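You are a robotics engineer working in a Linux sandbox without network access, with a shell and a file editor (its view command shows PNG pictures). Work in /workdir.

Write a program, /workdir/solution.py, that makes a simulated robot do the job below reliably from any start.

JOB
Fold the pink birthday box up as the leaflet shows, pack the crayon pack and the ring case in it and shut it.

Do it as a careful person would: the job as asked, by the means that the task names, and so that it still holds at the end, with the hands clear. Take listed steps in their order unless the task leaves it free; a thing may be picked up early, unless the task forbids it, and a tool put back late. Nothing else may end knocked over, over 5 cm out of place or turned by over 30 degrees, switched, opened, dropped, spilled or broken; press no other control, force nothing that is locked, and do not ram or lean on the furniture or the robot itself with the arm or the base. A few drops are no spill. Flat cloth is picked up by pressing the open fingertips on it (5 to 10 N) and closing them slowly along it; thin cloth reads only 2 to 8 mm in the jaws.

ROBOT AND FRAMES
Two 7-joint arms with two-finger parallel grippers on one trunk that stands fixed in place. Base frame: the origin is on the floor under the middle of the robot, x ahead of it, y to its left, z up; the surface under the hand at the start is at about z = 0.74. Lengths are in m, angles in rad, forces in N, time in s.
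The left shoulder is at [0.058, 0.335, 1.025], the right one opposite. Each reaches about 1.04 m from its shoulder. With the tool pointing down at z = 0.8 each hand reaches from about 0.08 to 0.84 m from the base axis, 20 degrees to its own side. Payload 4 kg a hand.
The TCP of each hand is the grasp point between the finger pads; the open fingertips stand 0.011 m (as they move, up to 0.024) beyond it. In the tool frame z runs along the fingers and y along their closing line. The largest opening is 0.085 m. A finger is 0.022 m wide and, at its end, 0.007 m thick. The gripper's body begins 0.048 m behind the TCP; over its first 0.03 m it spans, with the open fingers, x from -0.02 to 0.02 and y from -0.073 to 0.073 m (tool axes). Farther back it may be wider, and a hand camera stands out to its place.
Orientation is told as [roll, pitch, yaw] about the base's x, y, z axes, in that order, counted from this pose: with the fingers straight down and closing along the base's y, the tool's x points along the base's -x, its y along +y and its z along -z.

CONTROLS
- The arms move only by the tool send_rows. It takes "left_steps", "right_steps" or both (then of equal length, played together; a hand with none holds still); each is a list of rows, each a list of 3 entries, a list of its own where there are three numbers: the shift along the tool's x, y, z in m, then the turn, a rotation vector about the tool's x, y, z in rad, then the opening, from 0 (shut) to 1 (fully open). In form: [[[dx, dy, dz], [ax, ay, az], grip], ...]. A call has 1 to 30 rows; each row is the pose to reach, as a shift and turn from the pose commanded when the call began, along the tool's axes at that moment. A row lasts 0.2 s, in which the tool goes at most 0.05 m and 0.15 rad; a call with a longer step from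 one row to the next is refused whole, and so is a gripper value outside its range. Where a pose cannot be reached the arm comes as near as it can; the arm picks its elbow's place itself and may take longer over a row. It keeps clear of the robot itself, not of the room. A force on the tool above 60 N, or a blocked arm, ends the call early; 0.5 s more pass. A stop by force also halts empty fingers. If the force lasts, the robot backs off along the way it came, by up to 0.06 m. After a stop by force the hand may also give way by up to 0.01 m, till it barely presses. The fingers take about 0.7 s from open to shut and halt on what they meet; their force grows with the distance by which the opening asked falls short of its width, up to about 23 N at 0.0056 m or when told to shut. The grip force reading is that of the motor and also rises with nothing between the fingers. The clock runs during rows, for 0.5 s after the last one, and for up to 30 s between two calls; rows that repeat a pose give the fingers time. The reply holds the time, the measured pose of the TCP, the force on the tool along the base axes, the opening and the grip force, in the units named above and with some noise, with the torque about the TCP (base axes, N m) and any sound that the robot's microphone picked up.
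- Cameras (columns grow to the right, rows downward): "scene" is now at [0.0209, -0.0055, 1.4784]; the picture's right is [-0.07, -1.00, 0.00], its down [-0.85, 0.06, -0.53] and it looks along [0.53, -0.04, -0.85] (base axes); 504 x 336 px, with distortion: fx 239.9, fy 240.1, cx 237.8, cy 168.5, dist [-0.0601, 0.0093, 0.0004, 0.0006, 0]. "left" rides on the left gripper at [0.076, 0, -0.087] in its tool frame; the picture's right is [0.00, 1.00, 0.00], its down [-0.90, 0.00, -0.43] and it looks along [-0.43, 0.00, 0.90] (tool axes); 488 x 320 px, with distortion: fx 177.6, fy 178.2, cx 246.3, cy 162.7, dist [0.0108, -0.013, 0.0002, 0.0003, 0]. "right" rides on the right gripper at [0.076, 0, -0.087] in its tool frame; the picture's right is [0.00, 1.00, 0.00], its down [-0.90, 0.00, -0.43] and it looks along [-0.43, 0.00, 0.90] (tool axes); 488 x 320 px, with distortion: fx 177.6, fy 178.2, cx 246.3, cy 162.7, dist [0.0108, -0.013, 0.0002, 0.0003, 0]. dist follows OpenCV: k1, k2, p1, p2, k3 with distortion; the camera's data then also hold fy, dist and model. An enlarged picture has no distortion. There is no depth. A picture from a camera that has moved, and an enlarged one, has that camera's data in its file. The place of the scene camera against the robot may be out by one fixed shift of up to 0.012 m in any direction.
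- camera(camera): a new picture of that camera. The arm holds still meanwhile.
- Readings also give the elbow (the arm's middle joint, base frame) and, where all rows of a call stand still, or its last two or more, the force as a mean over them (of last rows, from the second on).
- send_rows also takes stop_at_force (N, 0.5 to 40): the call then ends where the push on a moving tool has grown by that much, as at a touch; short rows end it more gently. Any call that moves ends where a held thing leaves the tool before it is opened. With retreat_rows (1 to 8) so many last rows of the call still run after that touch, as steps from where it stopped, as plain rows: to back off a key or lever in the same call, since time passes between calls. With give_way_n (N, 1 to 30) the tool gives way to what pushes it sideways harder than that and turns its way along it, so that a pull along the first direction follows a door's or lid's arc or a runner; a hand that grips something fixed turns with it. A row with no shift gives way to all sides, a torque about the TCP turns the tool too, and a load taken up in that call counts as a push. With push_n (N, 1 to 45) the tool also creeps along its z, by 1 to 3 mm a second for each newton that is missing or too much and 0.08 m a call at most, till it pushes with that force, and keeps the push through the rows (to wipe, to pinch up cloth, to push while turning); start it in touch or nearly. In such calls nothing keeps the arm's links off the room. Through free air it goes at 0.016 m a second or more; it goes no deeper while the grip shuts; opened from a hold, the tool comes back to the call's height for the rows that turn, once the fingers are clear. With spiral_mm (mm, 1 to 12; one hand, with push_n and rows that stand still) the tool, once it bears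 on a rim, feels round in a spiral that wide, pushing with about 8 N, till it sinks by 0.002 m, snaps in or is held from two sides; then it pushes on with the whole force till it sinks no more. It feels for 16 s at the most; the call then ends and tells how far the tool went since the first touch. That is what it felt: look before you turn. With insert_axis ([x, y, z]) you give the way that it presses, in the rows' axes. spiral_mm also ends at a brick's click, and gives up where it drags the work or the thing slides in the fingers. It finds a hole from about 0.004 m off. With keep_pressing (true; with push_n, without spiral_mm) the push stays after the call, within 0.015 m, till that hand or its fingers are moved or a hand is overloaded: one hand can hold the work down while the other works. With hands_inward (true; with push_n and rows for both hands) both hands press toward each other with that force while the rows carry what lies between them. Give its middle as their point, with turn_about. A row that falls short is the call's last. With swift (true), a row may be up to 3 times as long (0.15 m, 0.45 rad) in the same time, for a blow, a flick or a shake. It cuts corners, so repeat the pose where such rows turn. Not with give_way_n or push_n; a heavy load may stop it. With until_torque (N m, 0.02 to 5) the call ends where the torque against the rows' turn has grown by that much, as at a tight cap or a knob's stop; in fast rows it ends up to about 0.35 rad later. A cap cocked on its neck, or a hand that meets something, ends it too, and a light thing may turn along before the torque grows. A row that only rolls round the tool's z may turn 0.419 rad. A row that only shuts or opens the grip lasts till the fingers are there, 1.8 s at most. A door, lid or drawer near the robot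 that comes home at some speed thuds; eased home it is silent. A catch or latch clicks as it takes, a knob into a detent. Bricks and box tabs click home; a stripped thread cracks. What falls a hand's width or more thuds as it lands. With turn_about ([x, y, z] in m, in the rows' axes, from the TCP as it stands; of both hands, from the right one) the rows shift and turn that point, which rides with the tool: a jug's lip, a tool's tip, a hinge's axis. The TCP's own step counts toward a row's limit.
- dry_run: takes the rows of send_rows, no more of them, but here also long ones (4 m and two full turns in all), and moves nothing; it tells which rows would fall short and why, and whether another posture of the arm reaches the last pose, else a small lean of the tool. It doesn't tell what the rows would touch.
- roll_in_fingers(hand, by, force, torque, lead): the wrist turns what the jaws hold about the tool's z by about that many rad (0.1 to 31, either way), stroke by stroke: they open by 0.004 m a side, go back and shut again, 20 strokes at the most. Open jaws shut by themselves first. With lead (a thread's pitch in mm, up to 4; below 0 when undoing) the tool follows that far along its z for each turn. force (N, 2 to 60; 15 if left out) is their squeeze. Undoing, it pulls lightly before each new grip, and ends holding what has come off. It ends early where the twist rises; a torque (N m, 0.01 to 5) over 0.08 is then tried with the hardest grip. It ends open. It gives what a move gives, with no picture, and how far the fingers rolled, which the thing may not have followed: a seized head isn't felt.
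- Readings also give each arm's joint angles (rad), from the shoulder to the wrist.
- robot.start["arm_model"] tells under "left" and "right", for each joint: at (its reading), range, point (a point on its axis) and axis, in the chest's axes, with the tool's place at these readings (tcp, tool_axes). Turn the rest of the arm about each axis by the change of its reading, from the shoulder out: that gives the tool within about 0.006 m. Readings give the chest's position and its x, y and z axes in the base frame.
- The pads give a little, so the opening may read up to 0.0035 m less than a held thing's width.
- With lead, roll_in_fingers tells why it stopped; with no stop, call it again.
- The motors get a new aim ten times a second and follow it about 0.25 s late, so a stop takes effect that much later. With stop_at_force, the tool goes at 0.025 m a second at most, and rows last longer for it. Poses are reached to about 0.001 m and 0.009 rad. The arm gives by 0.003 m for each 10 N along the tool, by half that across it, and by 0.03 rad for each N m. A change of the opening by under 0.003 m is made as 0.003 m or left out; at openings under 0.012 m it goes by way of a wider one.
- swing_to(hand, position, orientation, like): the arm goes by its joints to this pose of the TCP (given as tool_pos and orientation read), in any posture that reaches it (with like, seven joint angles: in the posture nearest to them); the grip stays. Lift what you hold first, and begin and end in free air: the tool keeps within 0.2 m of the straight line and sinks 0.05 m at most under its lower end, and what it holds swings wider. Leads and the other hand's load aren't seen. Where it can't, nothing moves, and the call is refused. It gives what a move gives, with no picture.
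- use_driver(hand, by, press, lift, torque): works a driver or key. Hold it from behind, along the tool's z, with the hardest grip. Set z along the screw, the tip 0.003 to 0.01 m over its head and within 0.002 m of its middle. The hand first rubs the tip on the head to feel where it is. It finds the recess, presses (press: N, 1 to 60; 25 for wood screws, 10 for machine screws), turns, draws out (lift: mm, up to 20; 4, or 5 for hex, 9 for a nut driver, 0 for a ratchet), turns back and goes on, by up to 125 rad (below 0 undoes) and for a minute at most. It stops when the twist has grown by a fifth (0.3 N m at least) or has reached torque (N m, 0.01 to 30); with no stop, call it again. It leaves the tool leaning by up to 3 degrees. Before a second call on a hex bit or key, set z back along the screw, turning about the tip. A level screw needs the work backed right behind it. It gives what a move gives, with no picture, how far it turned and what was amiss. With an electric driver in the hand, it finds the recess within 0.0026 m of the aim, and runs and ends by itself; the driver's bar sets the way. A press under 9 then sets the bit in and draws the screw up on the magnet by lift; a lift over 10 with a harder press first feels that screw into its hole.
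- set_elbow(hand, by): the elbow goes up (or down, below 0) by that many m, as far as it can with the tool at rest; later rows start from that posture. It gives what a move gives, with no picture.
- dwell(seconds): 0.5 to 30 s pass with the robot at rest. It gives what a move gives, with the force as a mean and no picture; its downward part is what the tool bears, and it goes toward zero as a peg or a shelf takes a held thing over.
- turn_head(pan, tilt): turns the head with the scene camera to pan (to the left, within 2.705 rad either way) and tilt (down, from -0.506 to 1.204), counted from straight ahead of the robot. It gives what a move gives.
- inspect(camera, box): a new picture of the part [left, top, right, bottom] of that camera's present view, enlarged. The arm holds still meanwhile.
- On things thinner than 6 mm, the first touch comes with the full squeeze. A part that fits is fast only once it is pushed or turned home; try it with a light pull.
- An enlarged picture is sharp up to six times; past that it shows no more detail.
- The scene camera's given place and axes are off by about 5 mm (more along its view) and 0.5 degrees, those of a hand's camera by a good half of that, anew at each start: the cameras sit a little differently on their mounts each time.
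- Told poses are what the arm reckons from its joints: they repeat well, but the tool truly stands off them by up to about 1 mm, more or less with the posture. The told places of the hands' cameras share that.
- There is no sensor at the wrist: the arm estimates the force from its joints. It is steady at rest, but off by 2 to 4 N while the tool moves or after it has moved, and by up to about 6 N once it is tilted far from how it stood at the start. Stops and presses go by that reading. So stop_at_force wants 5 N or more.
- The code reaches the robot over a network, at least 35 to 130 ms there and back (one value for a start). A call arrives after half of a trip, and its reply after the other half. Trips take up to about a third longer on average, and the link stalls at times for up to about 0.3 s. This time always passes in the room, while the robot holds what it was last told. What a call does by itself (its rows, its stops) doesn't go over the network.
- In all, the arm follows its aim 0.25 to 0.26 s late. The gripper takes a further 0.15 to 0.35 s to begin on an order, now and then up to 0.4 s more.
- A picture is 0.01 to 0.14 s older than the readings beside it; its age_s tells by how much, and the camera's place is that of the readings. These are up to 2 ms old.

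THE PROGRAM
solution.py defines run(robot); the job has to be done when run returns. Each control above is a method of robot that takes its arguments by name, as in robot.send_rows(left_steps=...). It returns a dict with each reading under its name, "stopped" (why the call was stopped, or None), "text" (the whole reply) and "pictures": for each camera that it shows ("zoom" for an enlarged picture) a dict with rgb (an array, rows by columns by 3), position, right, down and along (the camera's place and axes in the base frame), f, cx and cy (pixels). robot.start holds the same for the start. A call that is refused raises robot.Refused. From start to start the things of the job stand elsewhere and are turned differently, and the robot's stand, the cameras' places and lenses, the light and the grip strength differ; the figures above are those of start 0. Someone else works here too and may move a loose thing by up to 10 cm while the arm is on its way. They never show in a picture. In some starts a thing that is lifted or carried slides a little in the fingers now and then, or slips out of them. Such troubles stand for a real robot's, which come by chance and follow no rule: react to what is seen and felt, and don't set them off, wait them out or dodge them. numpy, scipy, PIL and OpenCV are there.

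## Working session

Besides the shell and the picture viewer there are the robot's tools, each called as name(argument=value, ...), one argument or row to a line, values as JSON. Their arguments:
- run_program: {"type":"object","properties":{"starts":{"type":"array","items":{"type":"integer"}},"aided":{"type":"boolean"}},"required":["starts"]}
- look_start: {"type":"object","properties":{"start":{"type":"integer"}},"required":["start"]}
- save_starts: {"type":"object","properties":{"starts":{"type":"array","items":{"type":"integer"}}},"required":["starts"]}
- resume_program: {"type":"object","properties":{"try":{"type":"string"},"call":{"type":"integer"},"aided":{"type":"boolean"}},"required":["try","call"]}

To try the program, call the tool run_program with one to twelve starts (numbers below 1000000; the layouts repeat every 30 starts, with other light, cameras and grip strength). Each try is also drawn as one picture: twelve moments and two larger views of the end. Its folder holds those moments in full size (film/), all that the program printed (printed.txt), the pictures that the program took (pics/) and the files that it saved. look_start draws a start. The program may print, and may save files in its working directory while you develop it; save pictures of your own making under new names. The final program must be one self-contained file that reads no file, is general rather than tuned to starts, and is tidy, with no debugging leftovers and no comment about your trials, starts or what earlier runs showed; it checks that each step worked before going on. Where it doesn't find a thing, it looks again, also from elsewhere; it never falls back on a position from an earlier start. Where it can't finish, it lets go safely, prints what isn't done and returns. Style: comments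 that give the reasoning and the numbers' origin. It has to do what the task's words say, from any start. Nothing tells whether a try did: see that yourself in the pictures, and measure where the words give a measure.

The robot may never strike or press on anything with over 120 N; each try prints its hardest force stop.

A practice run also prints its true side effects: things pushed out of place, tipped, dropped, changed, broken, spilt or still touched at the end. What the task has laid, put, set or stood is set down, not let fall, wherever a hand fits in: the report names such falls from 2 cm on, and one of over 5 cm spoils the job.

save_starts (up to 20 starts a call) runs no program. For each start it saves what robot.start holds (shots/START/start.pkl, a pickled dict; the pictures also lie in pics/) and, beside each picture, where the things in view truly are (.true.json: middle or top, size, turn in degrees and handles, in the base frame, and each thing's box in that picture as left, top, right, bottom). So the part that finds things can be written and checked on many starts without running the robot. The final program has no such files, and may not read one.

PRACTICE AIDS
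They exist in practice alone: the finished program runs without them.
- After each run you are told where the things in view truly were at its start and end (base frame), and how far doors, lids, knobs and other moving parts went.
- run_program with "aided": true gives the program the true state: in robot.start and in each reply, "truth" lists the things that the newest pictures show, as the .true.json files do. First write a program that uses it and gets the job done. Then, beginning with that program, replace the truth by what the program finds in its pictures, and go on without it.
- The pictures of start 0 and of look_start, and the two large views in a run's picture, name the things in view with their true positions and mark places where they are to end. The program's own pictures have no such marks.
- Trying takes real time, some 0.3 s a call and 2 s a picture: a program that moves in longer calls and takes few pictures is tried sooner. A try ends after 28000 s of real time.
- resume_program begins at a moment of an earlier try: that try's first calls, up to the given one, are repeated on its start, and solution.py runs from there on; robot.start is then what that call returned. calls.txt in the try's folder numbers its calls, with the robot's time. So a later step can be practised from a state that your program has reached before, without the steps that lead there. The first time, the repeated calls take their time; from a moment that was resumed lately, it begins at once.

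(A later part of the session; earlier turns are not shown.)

View /workdir/v/m.png

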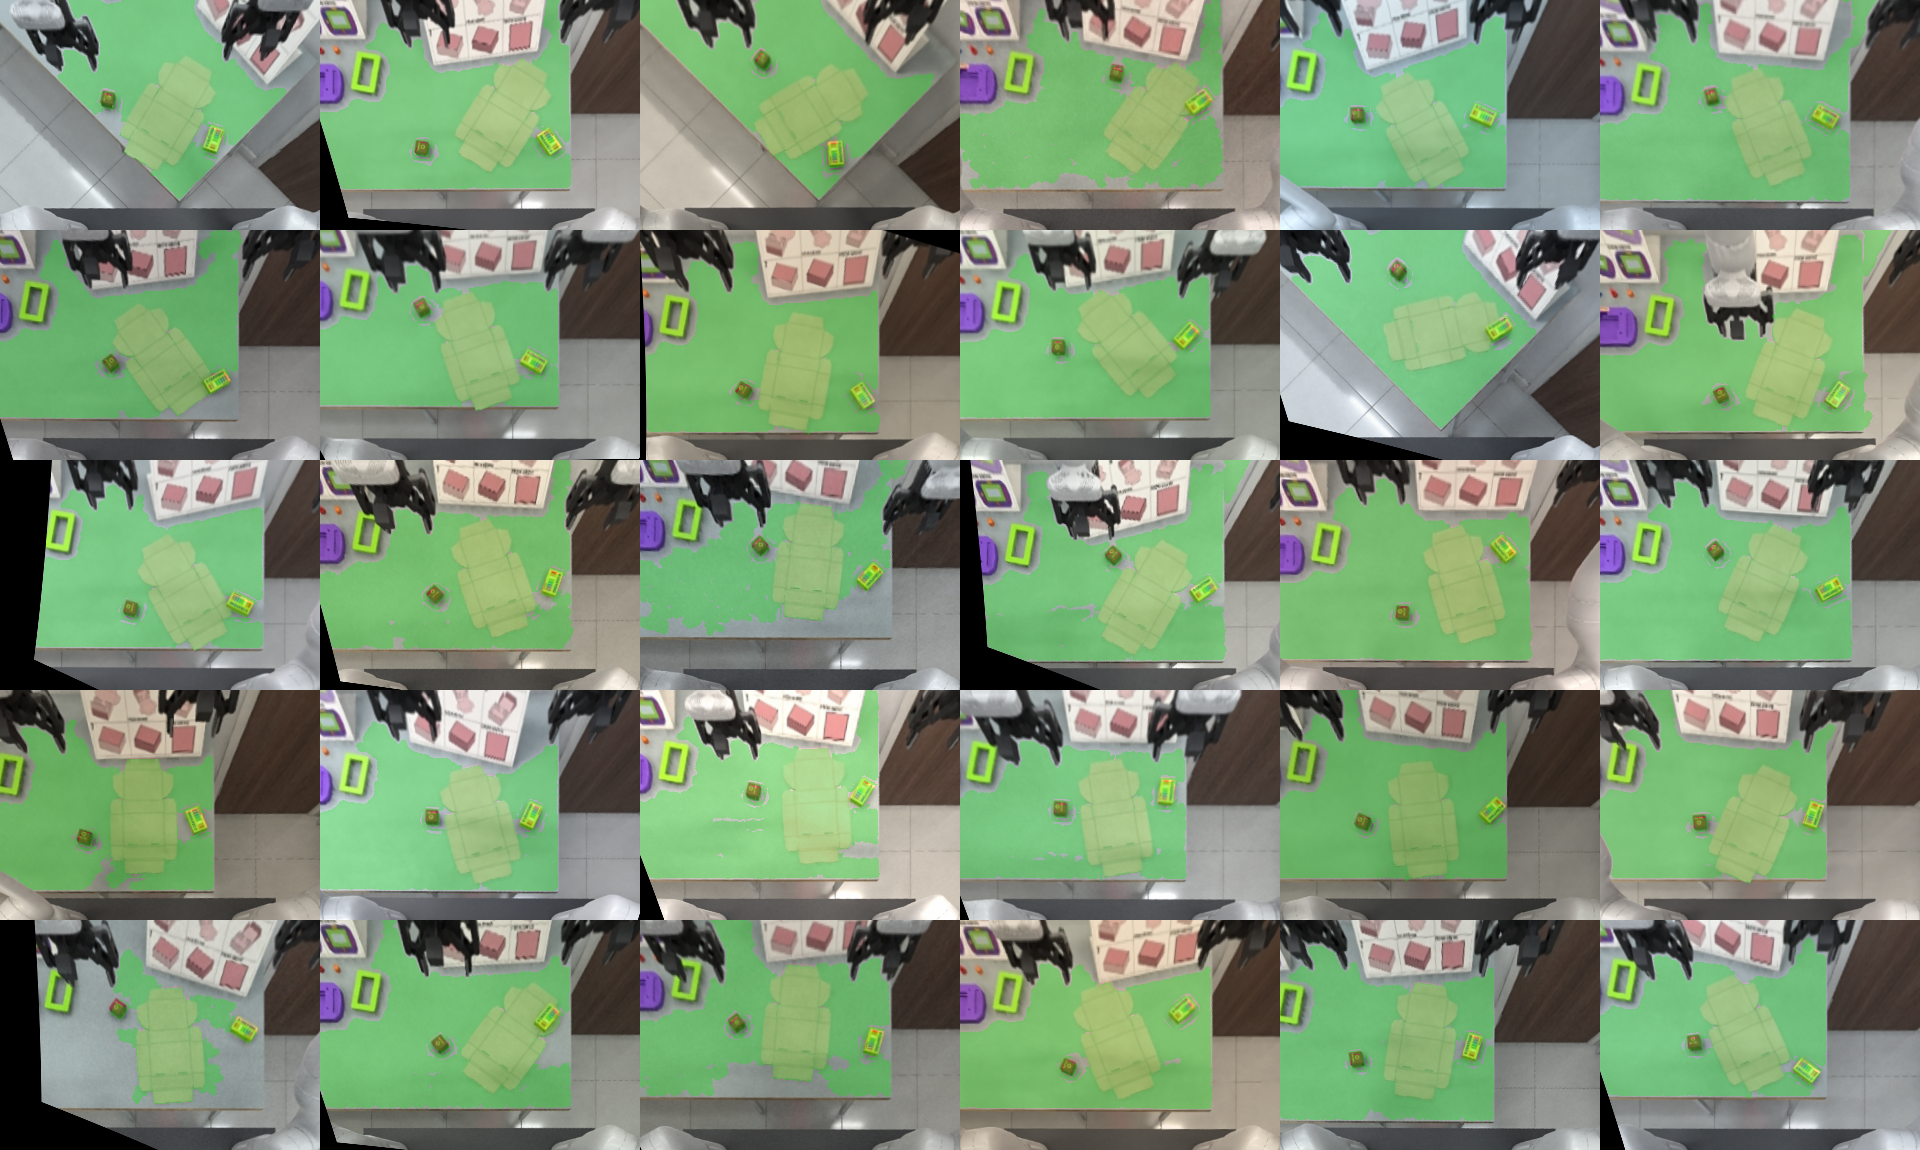

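```bash
cd /workdir; ls; cat src/p1_geom.py
```

```text
cs.py
e1.py
e2.py
e3.py
e4.py
e5.py
e6.py
e7.py
e8.py
e9.py
front.py
geo.py
kin.py
lib.py
lib2.py
lid.py
mk.sh
mont.py
pics
post.py
rect.py
runs
shots
solution.py
src
start0
t1.py
t2.py
top.py
top2.py
v
"""Fold the pink mailer box as its leaflet shows, pack two things in it and shut it.

The leaflet's order: both sides up, the four ears in, the front wall up and its
inner wall rolled in till the tabs click, the lid's wings and flap up, and the
lid shut with wings and flap inside. The things go in before the lid is shut.

Lengths are in mm and angles in degrees, except at the robot's interface.
The box frame has its origin on the table under the middle of the box's floor,
X to the box's right, Y toward its lid and z up.
"""
import re

import cv2
import numpy as np
from scipy.optimize import least_squares
from scipy.spatial.transform import Rotation

TABLE = 740.0                       # height of the table top, from the job's description
HANDS = ("left", "right")
SIGN = {"left": -1, "right": 1}     # the side of the box (X) that a hand works on
OTHER = {"left": "right", "right": "left"}


class Trouble(Exception):
    """A step did not go as meant; the caller may look again and repeat it."""


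class GiveUp(Exception):
    """A step failed for good."""


def vec(*values):
    return np.array(values, float)


def sin(degrees):
    return np.sin(np.radians(degrees))


def cos(degrees):
    return np.cos(np.radians(degrees))


def heading(degrees):
    return vec(cos(degrees), sin(degrees))


def rotation(x, y, z):
    """Matrix of a rotation vector given in degrees."""
    return Rotation.from_rotvec([x, y, z], degrees=True).as_matrix()


def planar(degrees):
    return rotation(0, 0, degrees)[:2, :2]


def nearest(angle, to, period=360):
    """The angle that equals `angle` up to `period` and lies nearest `to`."""
    return to + (angle - to + period / 2) % period - period / 2


# ------------------------------------------------------------------ the things

# Length, width and height of the things to pack, and the radius of their corners.
SIZES = {"crayon pack": (92, 55, 17, 0), "ring case": (50, 50, 26, 4)}

# The die-cut, measured in enlarged pictures of the flat blank.
HALF_CARD = 1.5                     # the card is 3 thick and hinges at its middle
SIDE_X, WALL_Y = 81.5, 66.5         # creases round the floor
WALL = 51.2                         # height of the walls between their creases
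EAR_Y = 63.2                        # creases of the ears
WALL_TOP, INNER_WALL = 6.8, 48.6    # the two panels that roll over the front ears
LID, FLAP, WING = 122.8, 42.5, 43.0
WING_X = 77.0                       # creases of the wings
LID_Y = WALL_Y + WALL               # crease of the lid in the flat blank
FLAP_Y = LID_Y + LID
RIM = WALL + 2 * HALF_CARD          # height of the folded front wall


def die_cut():
    """Each panel's parent, the way it points from its crease, and its convex outline.

    An outline begins with the two ends of the crease that joins it to its parent.
    """
    def strip(y0, y1, x0, x1):
        return [(-x0, y0), (x0, y0), (x1, y1), (-x1, y1)]

    top = -WALL_Y - WALL
    inner = top - WALL_TOP
    panels = {
        "floor": (None, (0, 1), strip(-WALL_Y, WALL_Y, SIDE_X, SIDE_X)),
        "front wall": ("floor", (0, -1), strip(-WALL_Y, top, 82.5, 82.5)),
        "wall top": ("front wall", (0, -1), strip(top, inner, 82.5, 82.5)),
        "inner wall": ("wall top", (0, -1), strip(inner, inner - INNER_WALL, 79, 76)),
        "back wall": ("floor", (0, 1), strip(WALL_Y, LID_Y, 82, 82)),
        "lid": ("back wall", (0, 1), strip(LID_Y, FLAP_Y, WING_X, WING_X)),
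        "flap": ("lid", (0, 1), strip(FLAP_Y, FLAP_Y + FLAP, 71.5, 60.5)),
    }
    rim = SIDE_X + WALL
    side = [(SIDE_X, -EAR_Y), (SIDE_X, EAR_Y), (rim, EAR_Y), (rim, -EAR_Y)]
    front = [(84.5, -EAR_Y), (130.8, -EAR_Y), (130.8, -104), (121, -122), (84.5, -122)]
    back = [(84.5, EAR_Y), (130.8, EAR_Y), (130.8, 100), (121, 120.3), (84.5, 120.3)]
    wing = [(WING_X, 122), (WING_X, 234), (120, 217), (120, 169), (105, 140), (95, 130), (87, 125)]
    for hand, s in SIGN.items():
        for name, parent, out, outline in (("side", "floor", (s, 0), side),
                                           ("front ear", f"{hand} side", (0, -1), front),
                                           ("back ear", f"{hand} side", (0, 1), back),
                                           ("wing", "lid", (s, 0), wing)):
            panels[f"{hand} {name}"] = (parent, out, [(s * x, y) for x, y in outline])
    return {name: (parent, vec(*out), np.array(outline, float))
            for name, (parent, out, outline) in panels.items()}


PANELS = die_cut()
CREASES = list(PANELS)[1:]


def panel_frames(state):
    """Axes and origin of each panel's copy of the flat blank's frame, in the base frame.

    `state` holds the box's x, y and yaw and, under each panel's name, its crease's angle.
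    """
    frames = {}
    for name, (parent, out, outline) in PANELS.items():
        if parent is None:
            frames[name] = rotation(0, 0, state["yaw"]), vec(state["x"], state["y"], TABLE + HALF_CARD)
            continue
        axes, origin = frames[parent]
        fold = rotation(out[1] * state[name], -out[0] * state[name], 0)
        hinge = vec(*outline[0], 0)
        frames[name] = axes @ fold, origin + axes @ (hinge - fold @ hinge)
    return (np.array([axes for axes, _ in frames.values()]),
            np.array([origin for _, origin in frames.values()]))


def panel_corners(state):
    return [outline @ axes[:, :2].T + origin
            for (_, _, outline), axes, origin in zip(PANELS.values(), *panel_frames(state))]


def carried_by(names):
    """The named panels and all that hang on them."""
    found = set(names)
    for name, (parent, _, _) in PANELS.items():
        if parent in found:
            found.add(name)
    return found


def lid_point(wall, lid, along, above=HALF_CARD):
    """(Y, z) of the point `along` the lid from its crease and `above` its middle, outward."""
    return (vec(WALL_Y, HALF_CARD) + WALL * heading(wall)
            + along * heading(wall + lid) + above * heading(wall + lid - 90))


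def inner_wall_point(wall, roll, along, above=0.0, share=0.2):
    """(Y, z) of a point on the inner wall; the wall top's crease takes `share` of `roll`."""
    point = (vec(WALL_Y, HALF_CARD) + WALL * heading(wall) + WALL_TOP * heading(wall + roll * share)
             + along * heading(wall + roll) + above * heading(wall + roll - 90))
    return point * (-1, 1)
```

```bash
cd /workdir; cat src/p2_vision.py
```

```text
# ---------------------------------------------------------------------- seeing

PINK = 0.33     # ln(R/G) of the pink card less that of the table, whatever the light


class View:
    """One picture: its camera, and its colours as ratios against the table's."""

    def __init__(self, picture, camera, tint=None):
        self.camera = camera
        self.rgb = np.asarray(picture["rgb"])
        self.centre = np.array(picture["position"], float) * 1000
        self.axes = np.array([picture[key] for key in ("right", "down", "along")], float)
        self.focal = vec(picture["f"], picture.get("fy") or picture["f"])
        self.middle = vec(picture["cx"], picture["cy"])
        self.dist = picture.get("dist")
        smooth = cv2.GaussianBlur(self.rgb.astype(np.float32), (0, 0), 0.7)
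        self.logs = np.log(smooth + 4)
        ratios = self.logs[..., [0, 2]] - self.logs[..., [1]]
        self.tint = self.table_tint(ratios) if tint is None else tint
        self.red, self.blue = np.moveaxis(ratios - self.tint, 2, 0)
        # Where red is clipped, the card is known by its blue, a fifth as strong.
        clipped = np.clip((smooth[..., 0] - 243) / 8, 0, 1) * (smooth[..., 1] < 243)
        red = np.maximum(self.red, np.minimum(5 * self.blue, PINK) * clipped)
        # Brown and yellow are red too, but short of blue.
        self.pink = np.clip((red + 2 * np.minimum(self.blue, 0)) / PINK, 0, 1.6).astype(np.float32)

    def table_tint(self, ratios):
        """The table is the least red of the large things before the robot."""
        spots = np.mgrid[300:700:10, -200:350:10, TABLE:TABLE + 1].reshape(3, -1).T
        values = sample(ratios, self.project(spots, {}), np.nan)
        values = values[np.isfinite(values[:, 0])]
        if len(values) < 50:
            values = ratios.reshape(-1, 2)
        return np.median(values[values[:, 0] <= np.median(values[:, 0])], axis=0).astype(np.float32)

    def placed(self, state):
        """The camera's true place and axes; `state` holds how far it sits off the told ones."""
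        error = [state.get((self.camera, i), 0.0) for i in range(6)]
        return self.centre + error[:3] @ self.axes, rotation(*error[3:]) @ self.axes

    def project(self, points, state):
        eye, axes = self.placed(state)
        seen = (np.asarray(points) - eye) @ axes.T
        flat = seen[..., :2] / np.maximum(seen[..., 2:], 1.0)
        if self.dist is not None:
            k1, k2, p1, p2, k3 = self.dist
            x, y = flat[..., 0], flat[..., 1]
            r2 = np.minimum(x * x + y * y, 3.0)     # the lens model holds only within the picture
            gain = 1 + r2 * (k1 + r2 * (k2 + r2 * k3))
            flat = np.stack([x * gain + 2 * p1 * x * y + p2 * (r2 + 2 * x * x),
                             y * gain + 2 * p2 * x * y + p1 * (r2 + 2 * y * y)], -1)
        return flat * self.focal + self.middle

    def unproject(self, pixels, z, state):
        """Where the rays through these pixels meet the level z."""
        flat = (np.asarray(pixels, float).reshape(-1, 1, 2) - self.middle) / self.focal
        if self.dist is not None:
            flat = cv2.undistortPoints(flat, np.eye(3), np.array(self.dist, float))
        eye, axes = self.placed(state)
        rays = np.c_[flat[:, 0], np.ones(len(flat))] @ axes
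        return eye + rays * (z - eye[2]) / np.minimum(rays[:, 2:], -1e-3)

    def scale(self, point, state):
        """Pixels to the mm at a point."""
        eye, axes = self.placed(state)
        return self.focal[0] / max((point - eye) @ axes[2], 50.0)

    def from_above(self, image, state, fill=0.0):
        """An image of this view redrawn on the map of the table."""
        spots = np.dstack([MAP_SPOTS, np.full(MAP_SPOTS.shape[:2], TABLE)])
        pixels = self.project(spots, state)
        blur = 0.4 * CELL * self.scale(vec(450, 0, TABLE), state)
        return sample(cv2.GaussianBlur(image, (0, 0), blur), pixels, fill)


def sample(image, pixels, fill=0.0):
    pixels = np.asarray(pixels, np.float32)
    grid = pixels if pixels.ndim == 3 else pixels[None]
    values = cv2.remap(image.astype(np.float32), grid[..., 0], grid[..., 1], cv2.INTER_LINEAR,
                       borderMode=cv2.BORDER_CONSTANT, borderValue=(fill,) * 4)
    return values if pixels.ndim == 3 else values[0]


# A map of all that the arms can reach: rows run along the base's x, columns along its y.
CELL = 4.0
MAP_CORNER = vec(0, -640)
MAP_SPOTS = MAP_CORNER + CELL * np.moveaxis(np.mgrid[0:280, 0:320], 0, 2)


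def map_of(polygons):
    """The map's cells under the convex hull of each polygon."""
    cells = np.zeros(MAP_SPOTS.shape[:2], np.uint8)
    for polygon in polygons:
        corners = np.round((np.asarray(polygon)[:, :2] - MAP_CORNER)[:, ::-1] / CELL * 16).astype(np.int32)
        cv2.fillConvexPoly(cells, cv2.convexHull(corners), 1, shift=4)
    return cells > 0


def distance_to(cells):
    return CELL * cv2.distanceTransform((~cells).astype(np.uint8), cv2.DIST_L2, 5)


def card_model():
    """The panels as prisms to cast rays at, and points every 5 mm along their edges."""
    planes = np.tile(vec(0, 0, 1, HALF_CARD), (len(PANELS), 9, 1))   # normal and offset
    planes[:, 1, 2] = -1
    is_pink = np.ones(planes.shape[:2], bool)
    owners, points, tangents = [], [], []
    for k, (name, (_, _, outline)) in enumerate(PANELS.items()):
        creases = [child[:2] for parent, _, child in PANELS.values() if parent == name] + [outline[:2]]
        for i, (a, b) in enumerate(zip(outline, np.roll(outline, -1, axis=0))):
            length = np.linalg.norm(b - a)
            along = (b - a) / length
            out = vec(along[1], -along[0])
            out *= np.sign(out @ (a - outline.mean(axis=0)))
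            planes[k, 2 + i] = *out, 0, out @ a
            # A crease is pink all round; a cut edge shows the grey of the flutes.
            is_pink[k, 2 + i] = any(np.abs((ends - a) @ out).max() < 0.1 for ends in creases)
            for t in np.arange(length % 5 / 2 + 2.5, length - 2, 5):
                for face in (-HALF_CARD, HALF_CARD):
                    owners.append(k)
                    points.append([*(a + t * along), face])
                    tangents.append([*along, 0])
    return planes, is_pink, np.array(owners), np.array(points), np.array(tangents)


PLANES, PLANE_IS_PINK, OWNERS, EDGE_POINTS, EDGE_TANGENTS = card_model()


def panel_numbers(names):
    return [k for k, name in enumerate(PANELS) if name in names]


def edge_points(state, chosen):
    axes, origins = panel_frames(state)
    owners = OWNERS[chosen]
    return (np.einsum("nij,nj->ni", axes[owners], EDGE_POINTS[chosen]) + origins[owners],
            np.einsum("nij,nj->ni", axes[owners], EDGE_TANGENTS[chosen]))


def cast(eye, rays, state, present):
    """How far each ray runs till it meets one of the panels `present`, and if it meets pink."""
    axes, origins = panel_frames(state)
    reach, pink = np.full(len(rays), np.inf), np.zeros(len(rays), bool)
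    for k in panel_numbers(present):
        normals = PLANES[k, :, :3] @ axes[k].T
        slope = rays @ normals.T + 1e-9
        meets = (PLANES[k, :, 3] - normals @ (eye - origins[k])) / slope
        entries = np.where(slope < 0, meets, -np.inf)
        entry = entries.max(axis=1)
        hit = (entry < np.where(slope > 0, meets, np.inf).min(axis=1)) & (entry < reach) & (entry > 0)
        reach[hit] = entry[hit]
        pink[hit] = PLANE_IS_PINK[k, entries[hit].argmax(axis=1)]
    return reach, pink


def expected_edges(view, state, present, wanted):
    """Edge points of the panels `wanted` that should show as a border of pink in the view.

    Gives their numbers, their pixels and the unit normals that point out of the pink.
    """
    chosen = np.flatnonzero(np.isin(OWNERS, panel_numbers(wanted)))
    points, tangents = edge_points(state, chosen)
    eye, _ = view.placed(state)
    reach = np.linalg.norm(points - eye, axis=1)
    aside = np.cross(tangents, points - eye)
    aside /= np.linalg.norm(aside, axis=1, keepdims=True) + 1e-9
    # Rays pass this far to either side: a thinner line would be lost in the blur.
    gap = max(0.9, 1.2 / view.scale(points.mean(axis=0), state))
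    (far_a, pink_a), (far_b, pink_b) = (
        cast(eye, (points + s * gap * aside - eye) / reach[:, None], state, present) for s in (1, -1))
    in_sight = np.minimum(far_a, far_b) > reach - 12
    # Of the two rims of a cut edge only the one at the border counts.
    (_, near_a), (_, near_b) = (
        cast(eye, (points + s * 0.2 * aside - eye) / reach[:, None], state, present) for s in (1, -1))
    pixels = view.project(points, state)
    inside = ((pixels > 3) & (pixels < vec(*view.pink.shape[::-1]) - 4)).all(axis=1)
    keep = (pink_a != pink_b) & (near_a == pink_a) & (near_b == pink_b) & in_sight & inside
    along = view.project(points + tangents, state) - pixels
    normals = along[:, ::-1] * (1, -1) / (np.linalg.norm(along, axis=1, keepdims=True) + 1e-9)
    outward = view.project(points + aside * np.where(pink_a, -1, 1)[:, None], state) - pixels
    normals *= np.sign((normals * outward).sum(axis=1))[:, None]
    return chosen[keep], pixels[keep], normals[keep]


def measure_edges(view, pixels, normals, span):
    """Offset and height of the steepest fall of pink within `span` pixels along each normal."""
    if not len(pixels):
        return np.zeros(0), np.zeros(0)
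    steps = np.arange(-np.ceil(span) - 2, np.ceil(span) + 2.1, 0.5)
    profile = sample(view.pink, pixels[:, None] + steps[None, :, None] * normals[:, None], np.nan)
    fall = np.nan_to_num(profile[:, :-6] - profile[:, 6:])
    steps = steps[3:-3]
    best = (fall * (1 - 0.3 * (steps / steps[-1]) ** 2))[:, 1:-1].argmax(axis=1) + 1
    before, peak, after = (fall[np.arange(len(fall)), best + i] for i in (-1, 0, 1))
    vertex = np.clip((after - before) / (2 * np.maximum(2 * peak - before - after, 1e-3)), -1, 1)
    return steps[best] + 0.5 * vertex, peak


def fit_box(views, state, spreads, spans, present=PANELS):
    """Fit the entries of `state` named in `spreads` to the borders of pink in the views.

    `spreads` tells how far each entry may be off; `spans` (mm) how far to seek in each round.
    Gives the new state and, for each view, the share of the expected borders that were found.
    """
    names = list(spreads)
    prior = np.array([state.get(name, 0.0) for name in names])
    stiffness = np.array([spreads[name] ** -2.0 for name in names])
    state = {**state, **dict(zip(names, prior))}
    for span in spans:
        matrix = np.diag(stiffness)
        pull = stiffness * (prior - [state[name] for name in names])
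        shares = []
        for view in views:
            chosen, pixels, normals = expected_edges(view, state, present, present)
            scale = view.scale(vec(state["x"], state["y"], TABLE), state)
            offsets, heights = measure_edges(view, pixels, normals, max(span * scale, 1.5))
            misses = offsets / scale
            shares.append(((heights > 0.2) & (np.abs(misses) < max(1.5, 1 / scale))).sum() / (len(chosen) + 5))
            # Neighbouring points share their errors, so each counts as known to 1.5 mm only.
            weights = np.clip(heights / 0.3 - 0.5, 0, 1) / (1 + (3 * misses / span) ** 2) / 1.5 ** 2
            slopes = np.zeros((len(chosen), len(names)))
            for i, name in enumerate(names):
                nudged = {**state, name: state[name] + 0.01}
                moved = view.project(edge_points(nudged, chosen)[0], nudged) - pixels
                slopes[:, i] = (moved * normals).sum(axis=1) / scale / 0.01
            matrix += slopes.T @ (slopes * weights[:, None])
            pull += slopes.T @ (weights * misses)
        for name, change in zip(names, np.linalg.solve(matrix, pull)):
            state[name] += change
    return state, shares


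def edge_support(view, state, present, wanted):
    """Count of expected borders that are there, less a part of those that are not."""
    _, pixels, normals = expected_edges(view, state, present, wanted)
    offsets, heights = measure_edges(view, pixels, normals, 1.5)
    return (np.clip(heights / 0.4, 0, 1) * np.exp(-(offsets / 2.5) ** 2) - 0.3).sum()


def locate_box(view, state, yaws):
    """The pose at which the box's silhouette best covers the pink on the map."""
    seen = np.minimum(view.from_above(view.pink, state, 0.4), 1) - 0.5
    eye, _ = view.placed(state)
    best = -np.inf
    for yaw in yaws:
        shadows = [eye + (corners - eye) * (TABLE - eye[2]) / (corners[:, 2:] - eye[2])
                   for corners in panel_corners({**state, "yaw": yaw})]
        inside = map_of(shadows)
        pattern = 2 * inside - (distance_to(inside) < 25).astype(np.float32)
        top, left = (where.min() for where in np.nonzero(pattern))
        pattern = pattern[pattern.any(axis=1)][:, pattern.any(axis=0)].astype(np.float32)
        _, score, _, (column, row) = cv2.minMaxLoc(cv2.matchTemplate(seen, pattern, cv2.TM_CCORR))
        if score > best:
            best = score
            found = {"x": state["x"] + CELL * (row - top), "y": state["y"] + CELL * (column - left), "yaw": yaw}
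    return {**state, **found}


POSE_SPREADS = {"x": 30.0, "y": 30.0, "yaw": 10.0}


def calibrate(views, state):
    """Find how each camera sits on its mount, with the flat blank as the target.

    A hand camera's error turns with its hand, so views from two opposite headings fix
    the blank in the arms' frame; the blank in turn fixes the scene camera.
    Gives the new state, or None if no hand camera saw the blank from both headings.
    """
    poses = {}
    for view in views:
        guess = locate_box(view, state, state["yaw"] + np.arange(-4, 5, 2))
        guess, (share,) = fit_box([view], guess, POSE_SPREADS, (10, 6, 4, 4))
        if share > 0.25 and np.hypot(guess["x"] - state["x"], guess["y"] - state["y"]) < 40:
            poses[view] = vec(guess["x"], guess["y"], guess["yaw"])
    cameras = [view.camera for view in poses]
    if "scene" not in cameras or max(cameras.count(hand) for hand in HANDS) < 2:
        return None
    pose = np.mean([pose for view, pose in poses.items() if view.camera != "scene"], axis=0)
    scene = list(poses)[cameras.index("scene")]
    state = {**state, **dict(zip(POSE_SPREADS, pose))}
    for i, shift in enumerate(scene.axes[:, :2] @ (pose - poses[scene])[:2]):
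        state["scene", i] = state.get(("scene", i), 0.0) + shift
    spreads = dict(POSE_SPREADS)
    for camera in sorted(set(cameras)):
        # The told errors: some 5 + 12 mm and 0.5 degrees for the scene camera, less for a hand's.
        for i, spread in enumerate([20] * 3 + [1] * 3 if camera == "scene" else [3] * 3 + [0.35] * 3):
            spreads[camera, i] = spread
    state, shares = fit_box(list(poses), state, spreads, (10, 8, 5, 4, 3, 2, 2))
    return state if min(shares) > 0.25 else None


def thing_corners(name, place):
    """Corners of a thing that lies flat; `place` is its x, y, yaw and the height that it lies on."""
    length, width, height, radius = SIZES[name]
    outline = [(sx * (length / 2 - radius) + radius * cos(a), sy * (width / 2 - radius) + radius * sin(a))
               for sx, sy, first in ((1, 1, 0), (-1, 1, 90), (-1, -1, 180), (1, -1, 270))
               for a in (first, first + 45, first + 90)]
    outline = outline @ planar(place[2]).T + place[:2]
    return np.array([[*corner, TABLE + place[3] + z] for corner in outline for z in (0, height)])


def find_thing(view, name, state, base=0.0):
    """The place of a thing and the misfit (mm) of its outline, or None.

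    The pack is yellow and the case dark red; each patch of that colour and of about
    the right size is compared with the silhouette that the thing would have there.
    """
    length, width, height, _ = SIZES[name]
    if name == "crayon pack":
        masks = [(view.blue < level) & (view.red > 0) for level in (-0.3, -0.5)]
    else:   # the inside of the box is deep red too, hence the second level
        masks = [(view.red > level) & (view.blue < 0.35) & (view.blue > -0.35) for level in (0.5, 0.72)]
    ways = heading(np.arange(0, 360, 15))
    size = 2 * int(2 * view.scale(vec(450, 0, TABLE), state)) + 1
    best = None
    for mask in masks:
        mask = cv2.morphologyEx(mask.astype(np.uint8), cv2.MORPH_OPEN, np.ones((2, 2), np.uint8)) | (mask & (size < 5))
        mask = cv2.morphologyEx(mask, cv2.MORPH_CLOSE, np.ones((size + 2, size + 2), np.uint8))
        for contour in cv2.findContours(mask, cv2.RETR_EXTERNAL, cv2.CHAIN_APPROX_SIMPLE)[0]:
            hull = cv2.convexHull(contour)[:, 0]
            flat = view.unproject(hull, TABLE + base + height / 2, state)[:, :2].astype(np.float32)
            if not 0.5 < cv2.contourArea(flat) / (length * width) < 2.2:
                continue
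            middle, sides, yaw = cv2.minAreaRect(flat)
            scale = view.scale(vec(*middle, TABLE), state)
            seen = (hull @ ways).max(axis=0) + 0.5

            def misfit(guess):
                pixels = view.project(thing_corners(name, vec(*guess[:3], base)), state)
                return np.append(((pixels @ ways).max(axis=0) - seen) / scale + guess[3], 2 * guess[3])

            yaw += 90 * (sides[0] < sides[1])
            fit = min((least_squares(misfit, [*middle, yaw + turn, 0], loss="soft_l1") for turn in (-15, 15)),
                      key=lambda fit: fit.cost)
            error = np.abs(fit.fun).mean()
            if best is None or error < best[1]:
                best = vec(*fit.x[:3], base), error
    return best


def table_map(view, state, covered):
    """The map's cells that are bare table or lie under the things in `covered`.

    The floor has much the table's colour, so the table is the even surface that
    spreads from round those things without crossing an edge.
    """
    logs = view.from_above(view.logs, state, np.nan)
    slope = np.sqrt(sum(np.gradient(logs, axis=axis) ** 2 for axis in (0, 1))).max(axis=2)
    colour = np.hypot(view.from_above(view.red, state), view.from_above(view.blue, state))
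    away = distance_to(covered)
    even = (slope < 0.012) & (colour < 0.06)
    _, labels = cv2.connectedComponents((distance_to(~even) > 8).astype(np.uint8))
    touching = np.bincount(labels[away < 30], minlength=labels.max() + 1)
    touching[0] = 0
    table = distance_to(touching[labels] > 0.1 * touching.max()) <= 12
    return table | ((away < 20) & (distance_to(table) < 20)) | covered
```

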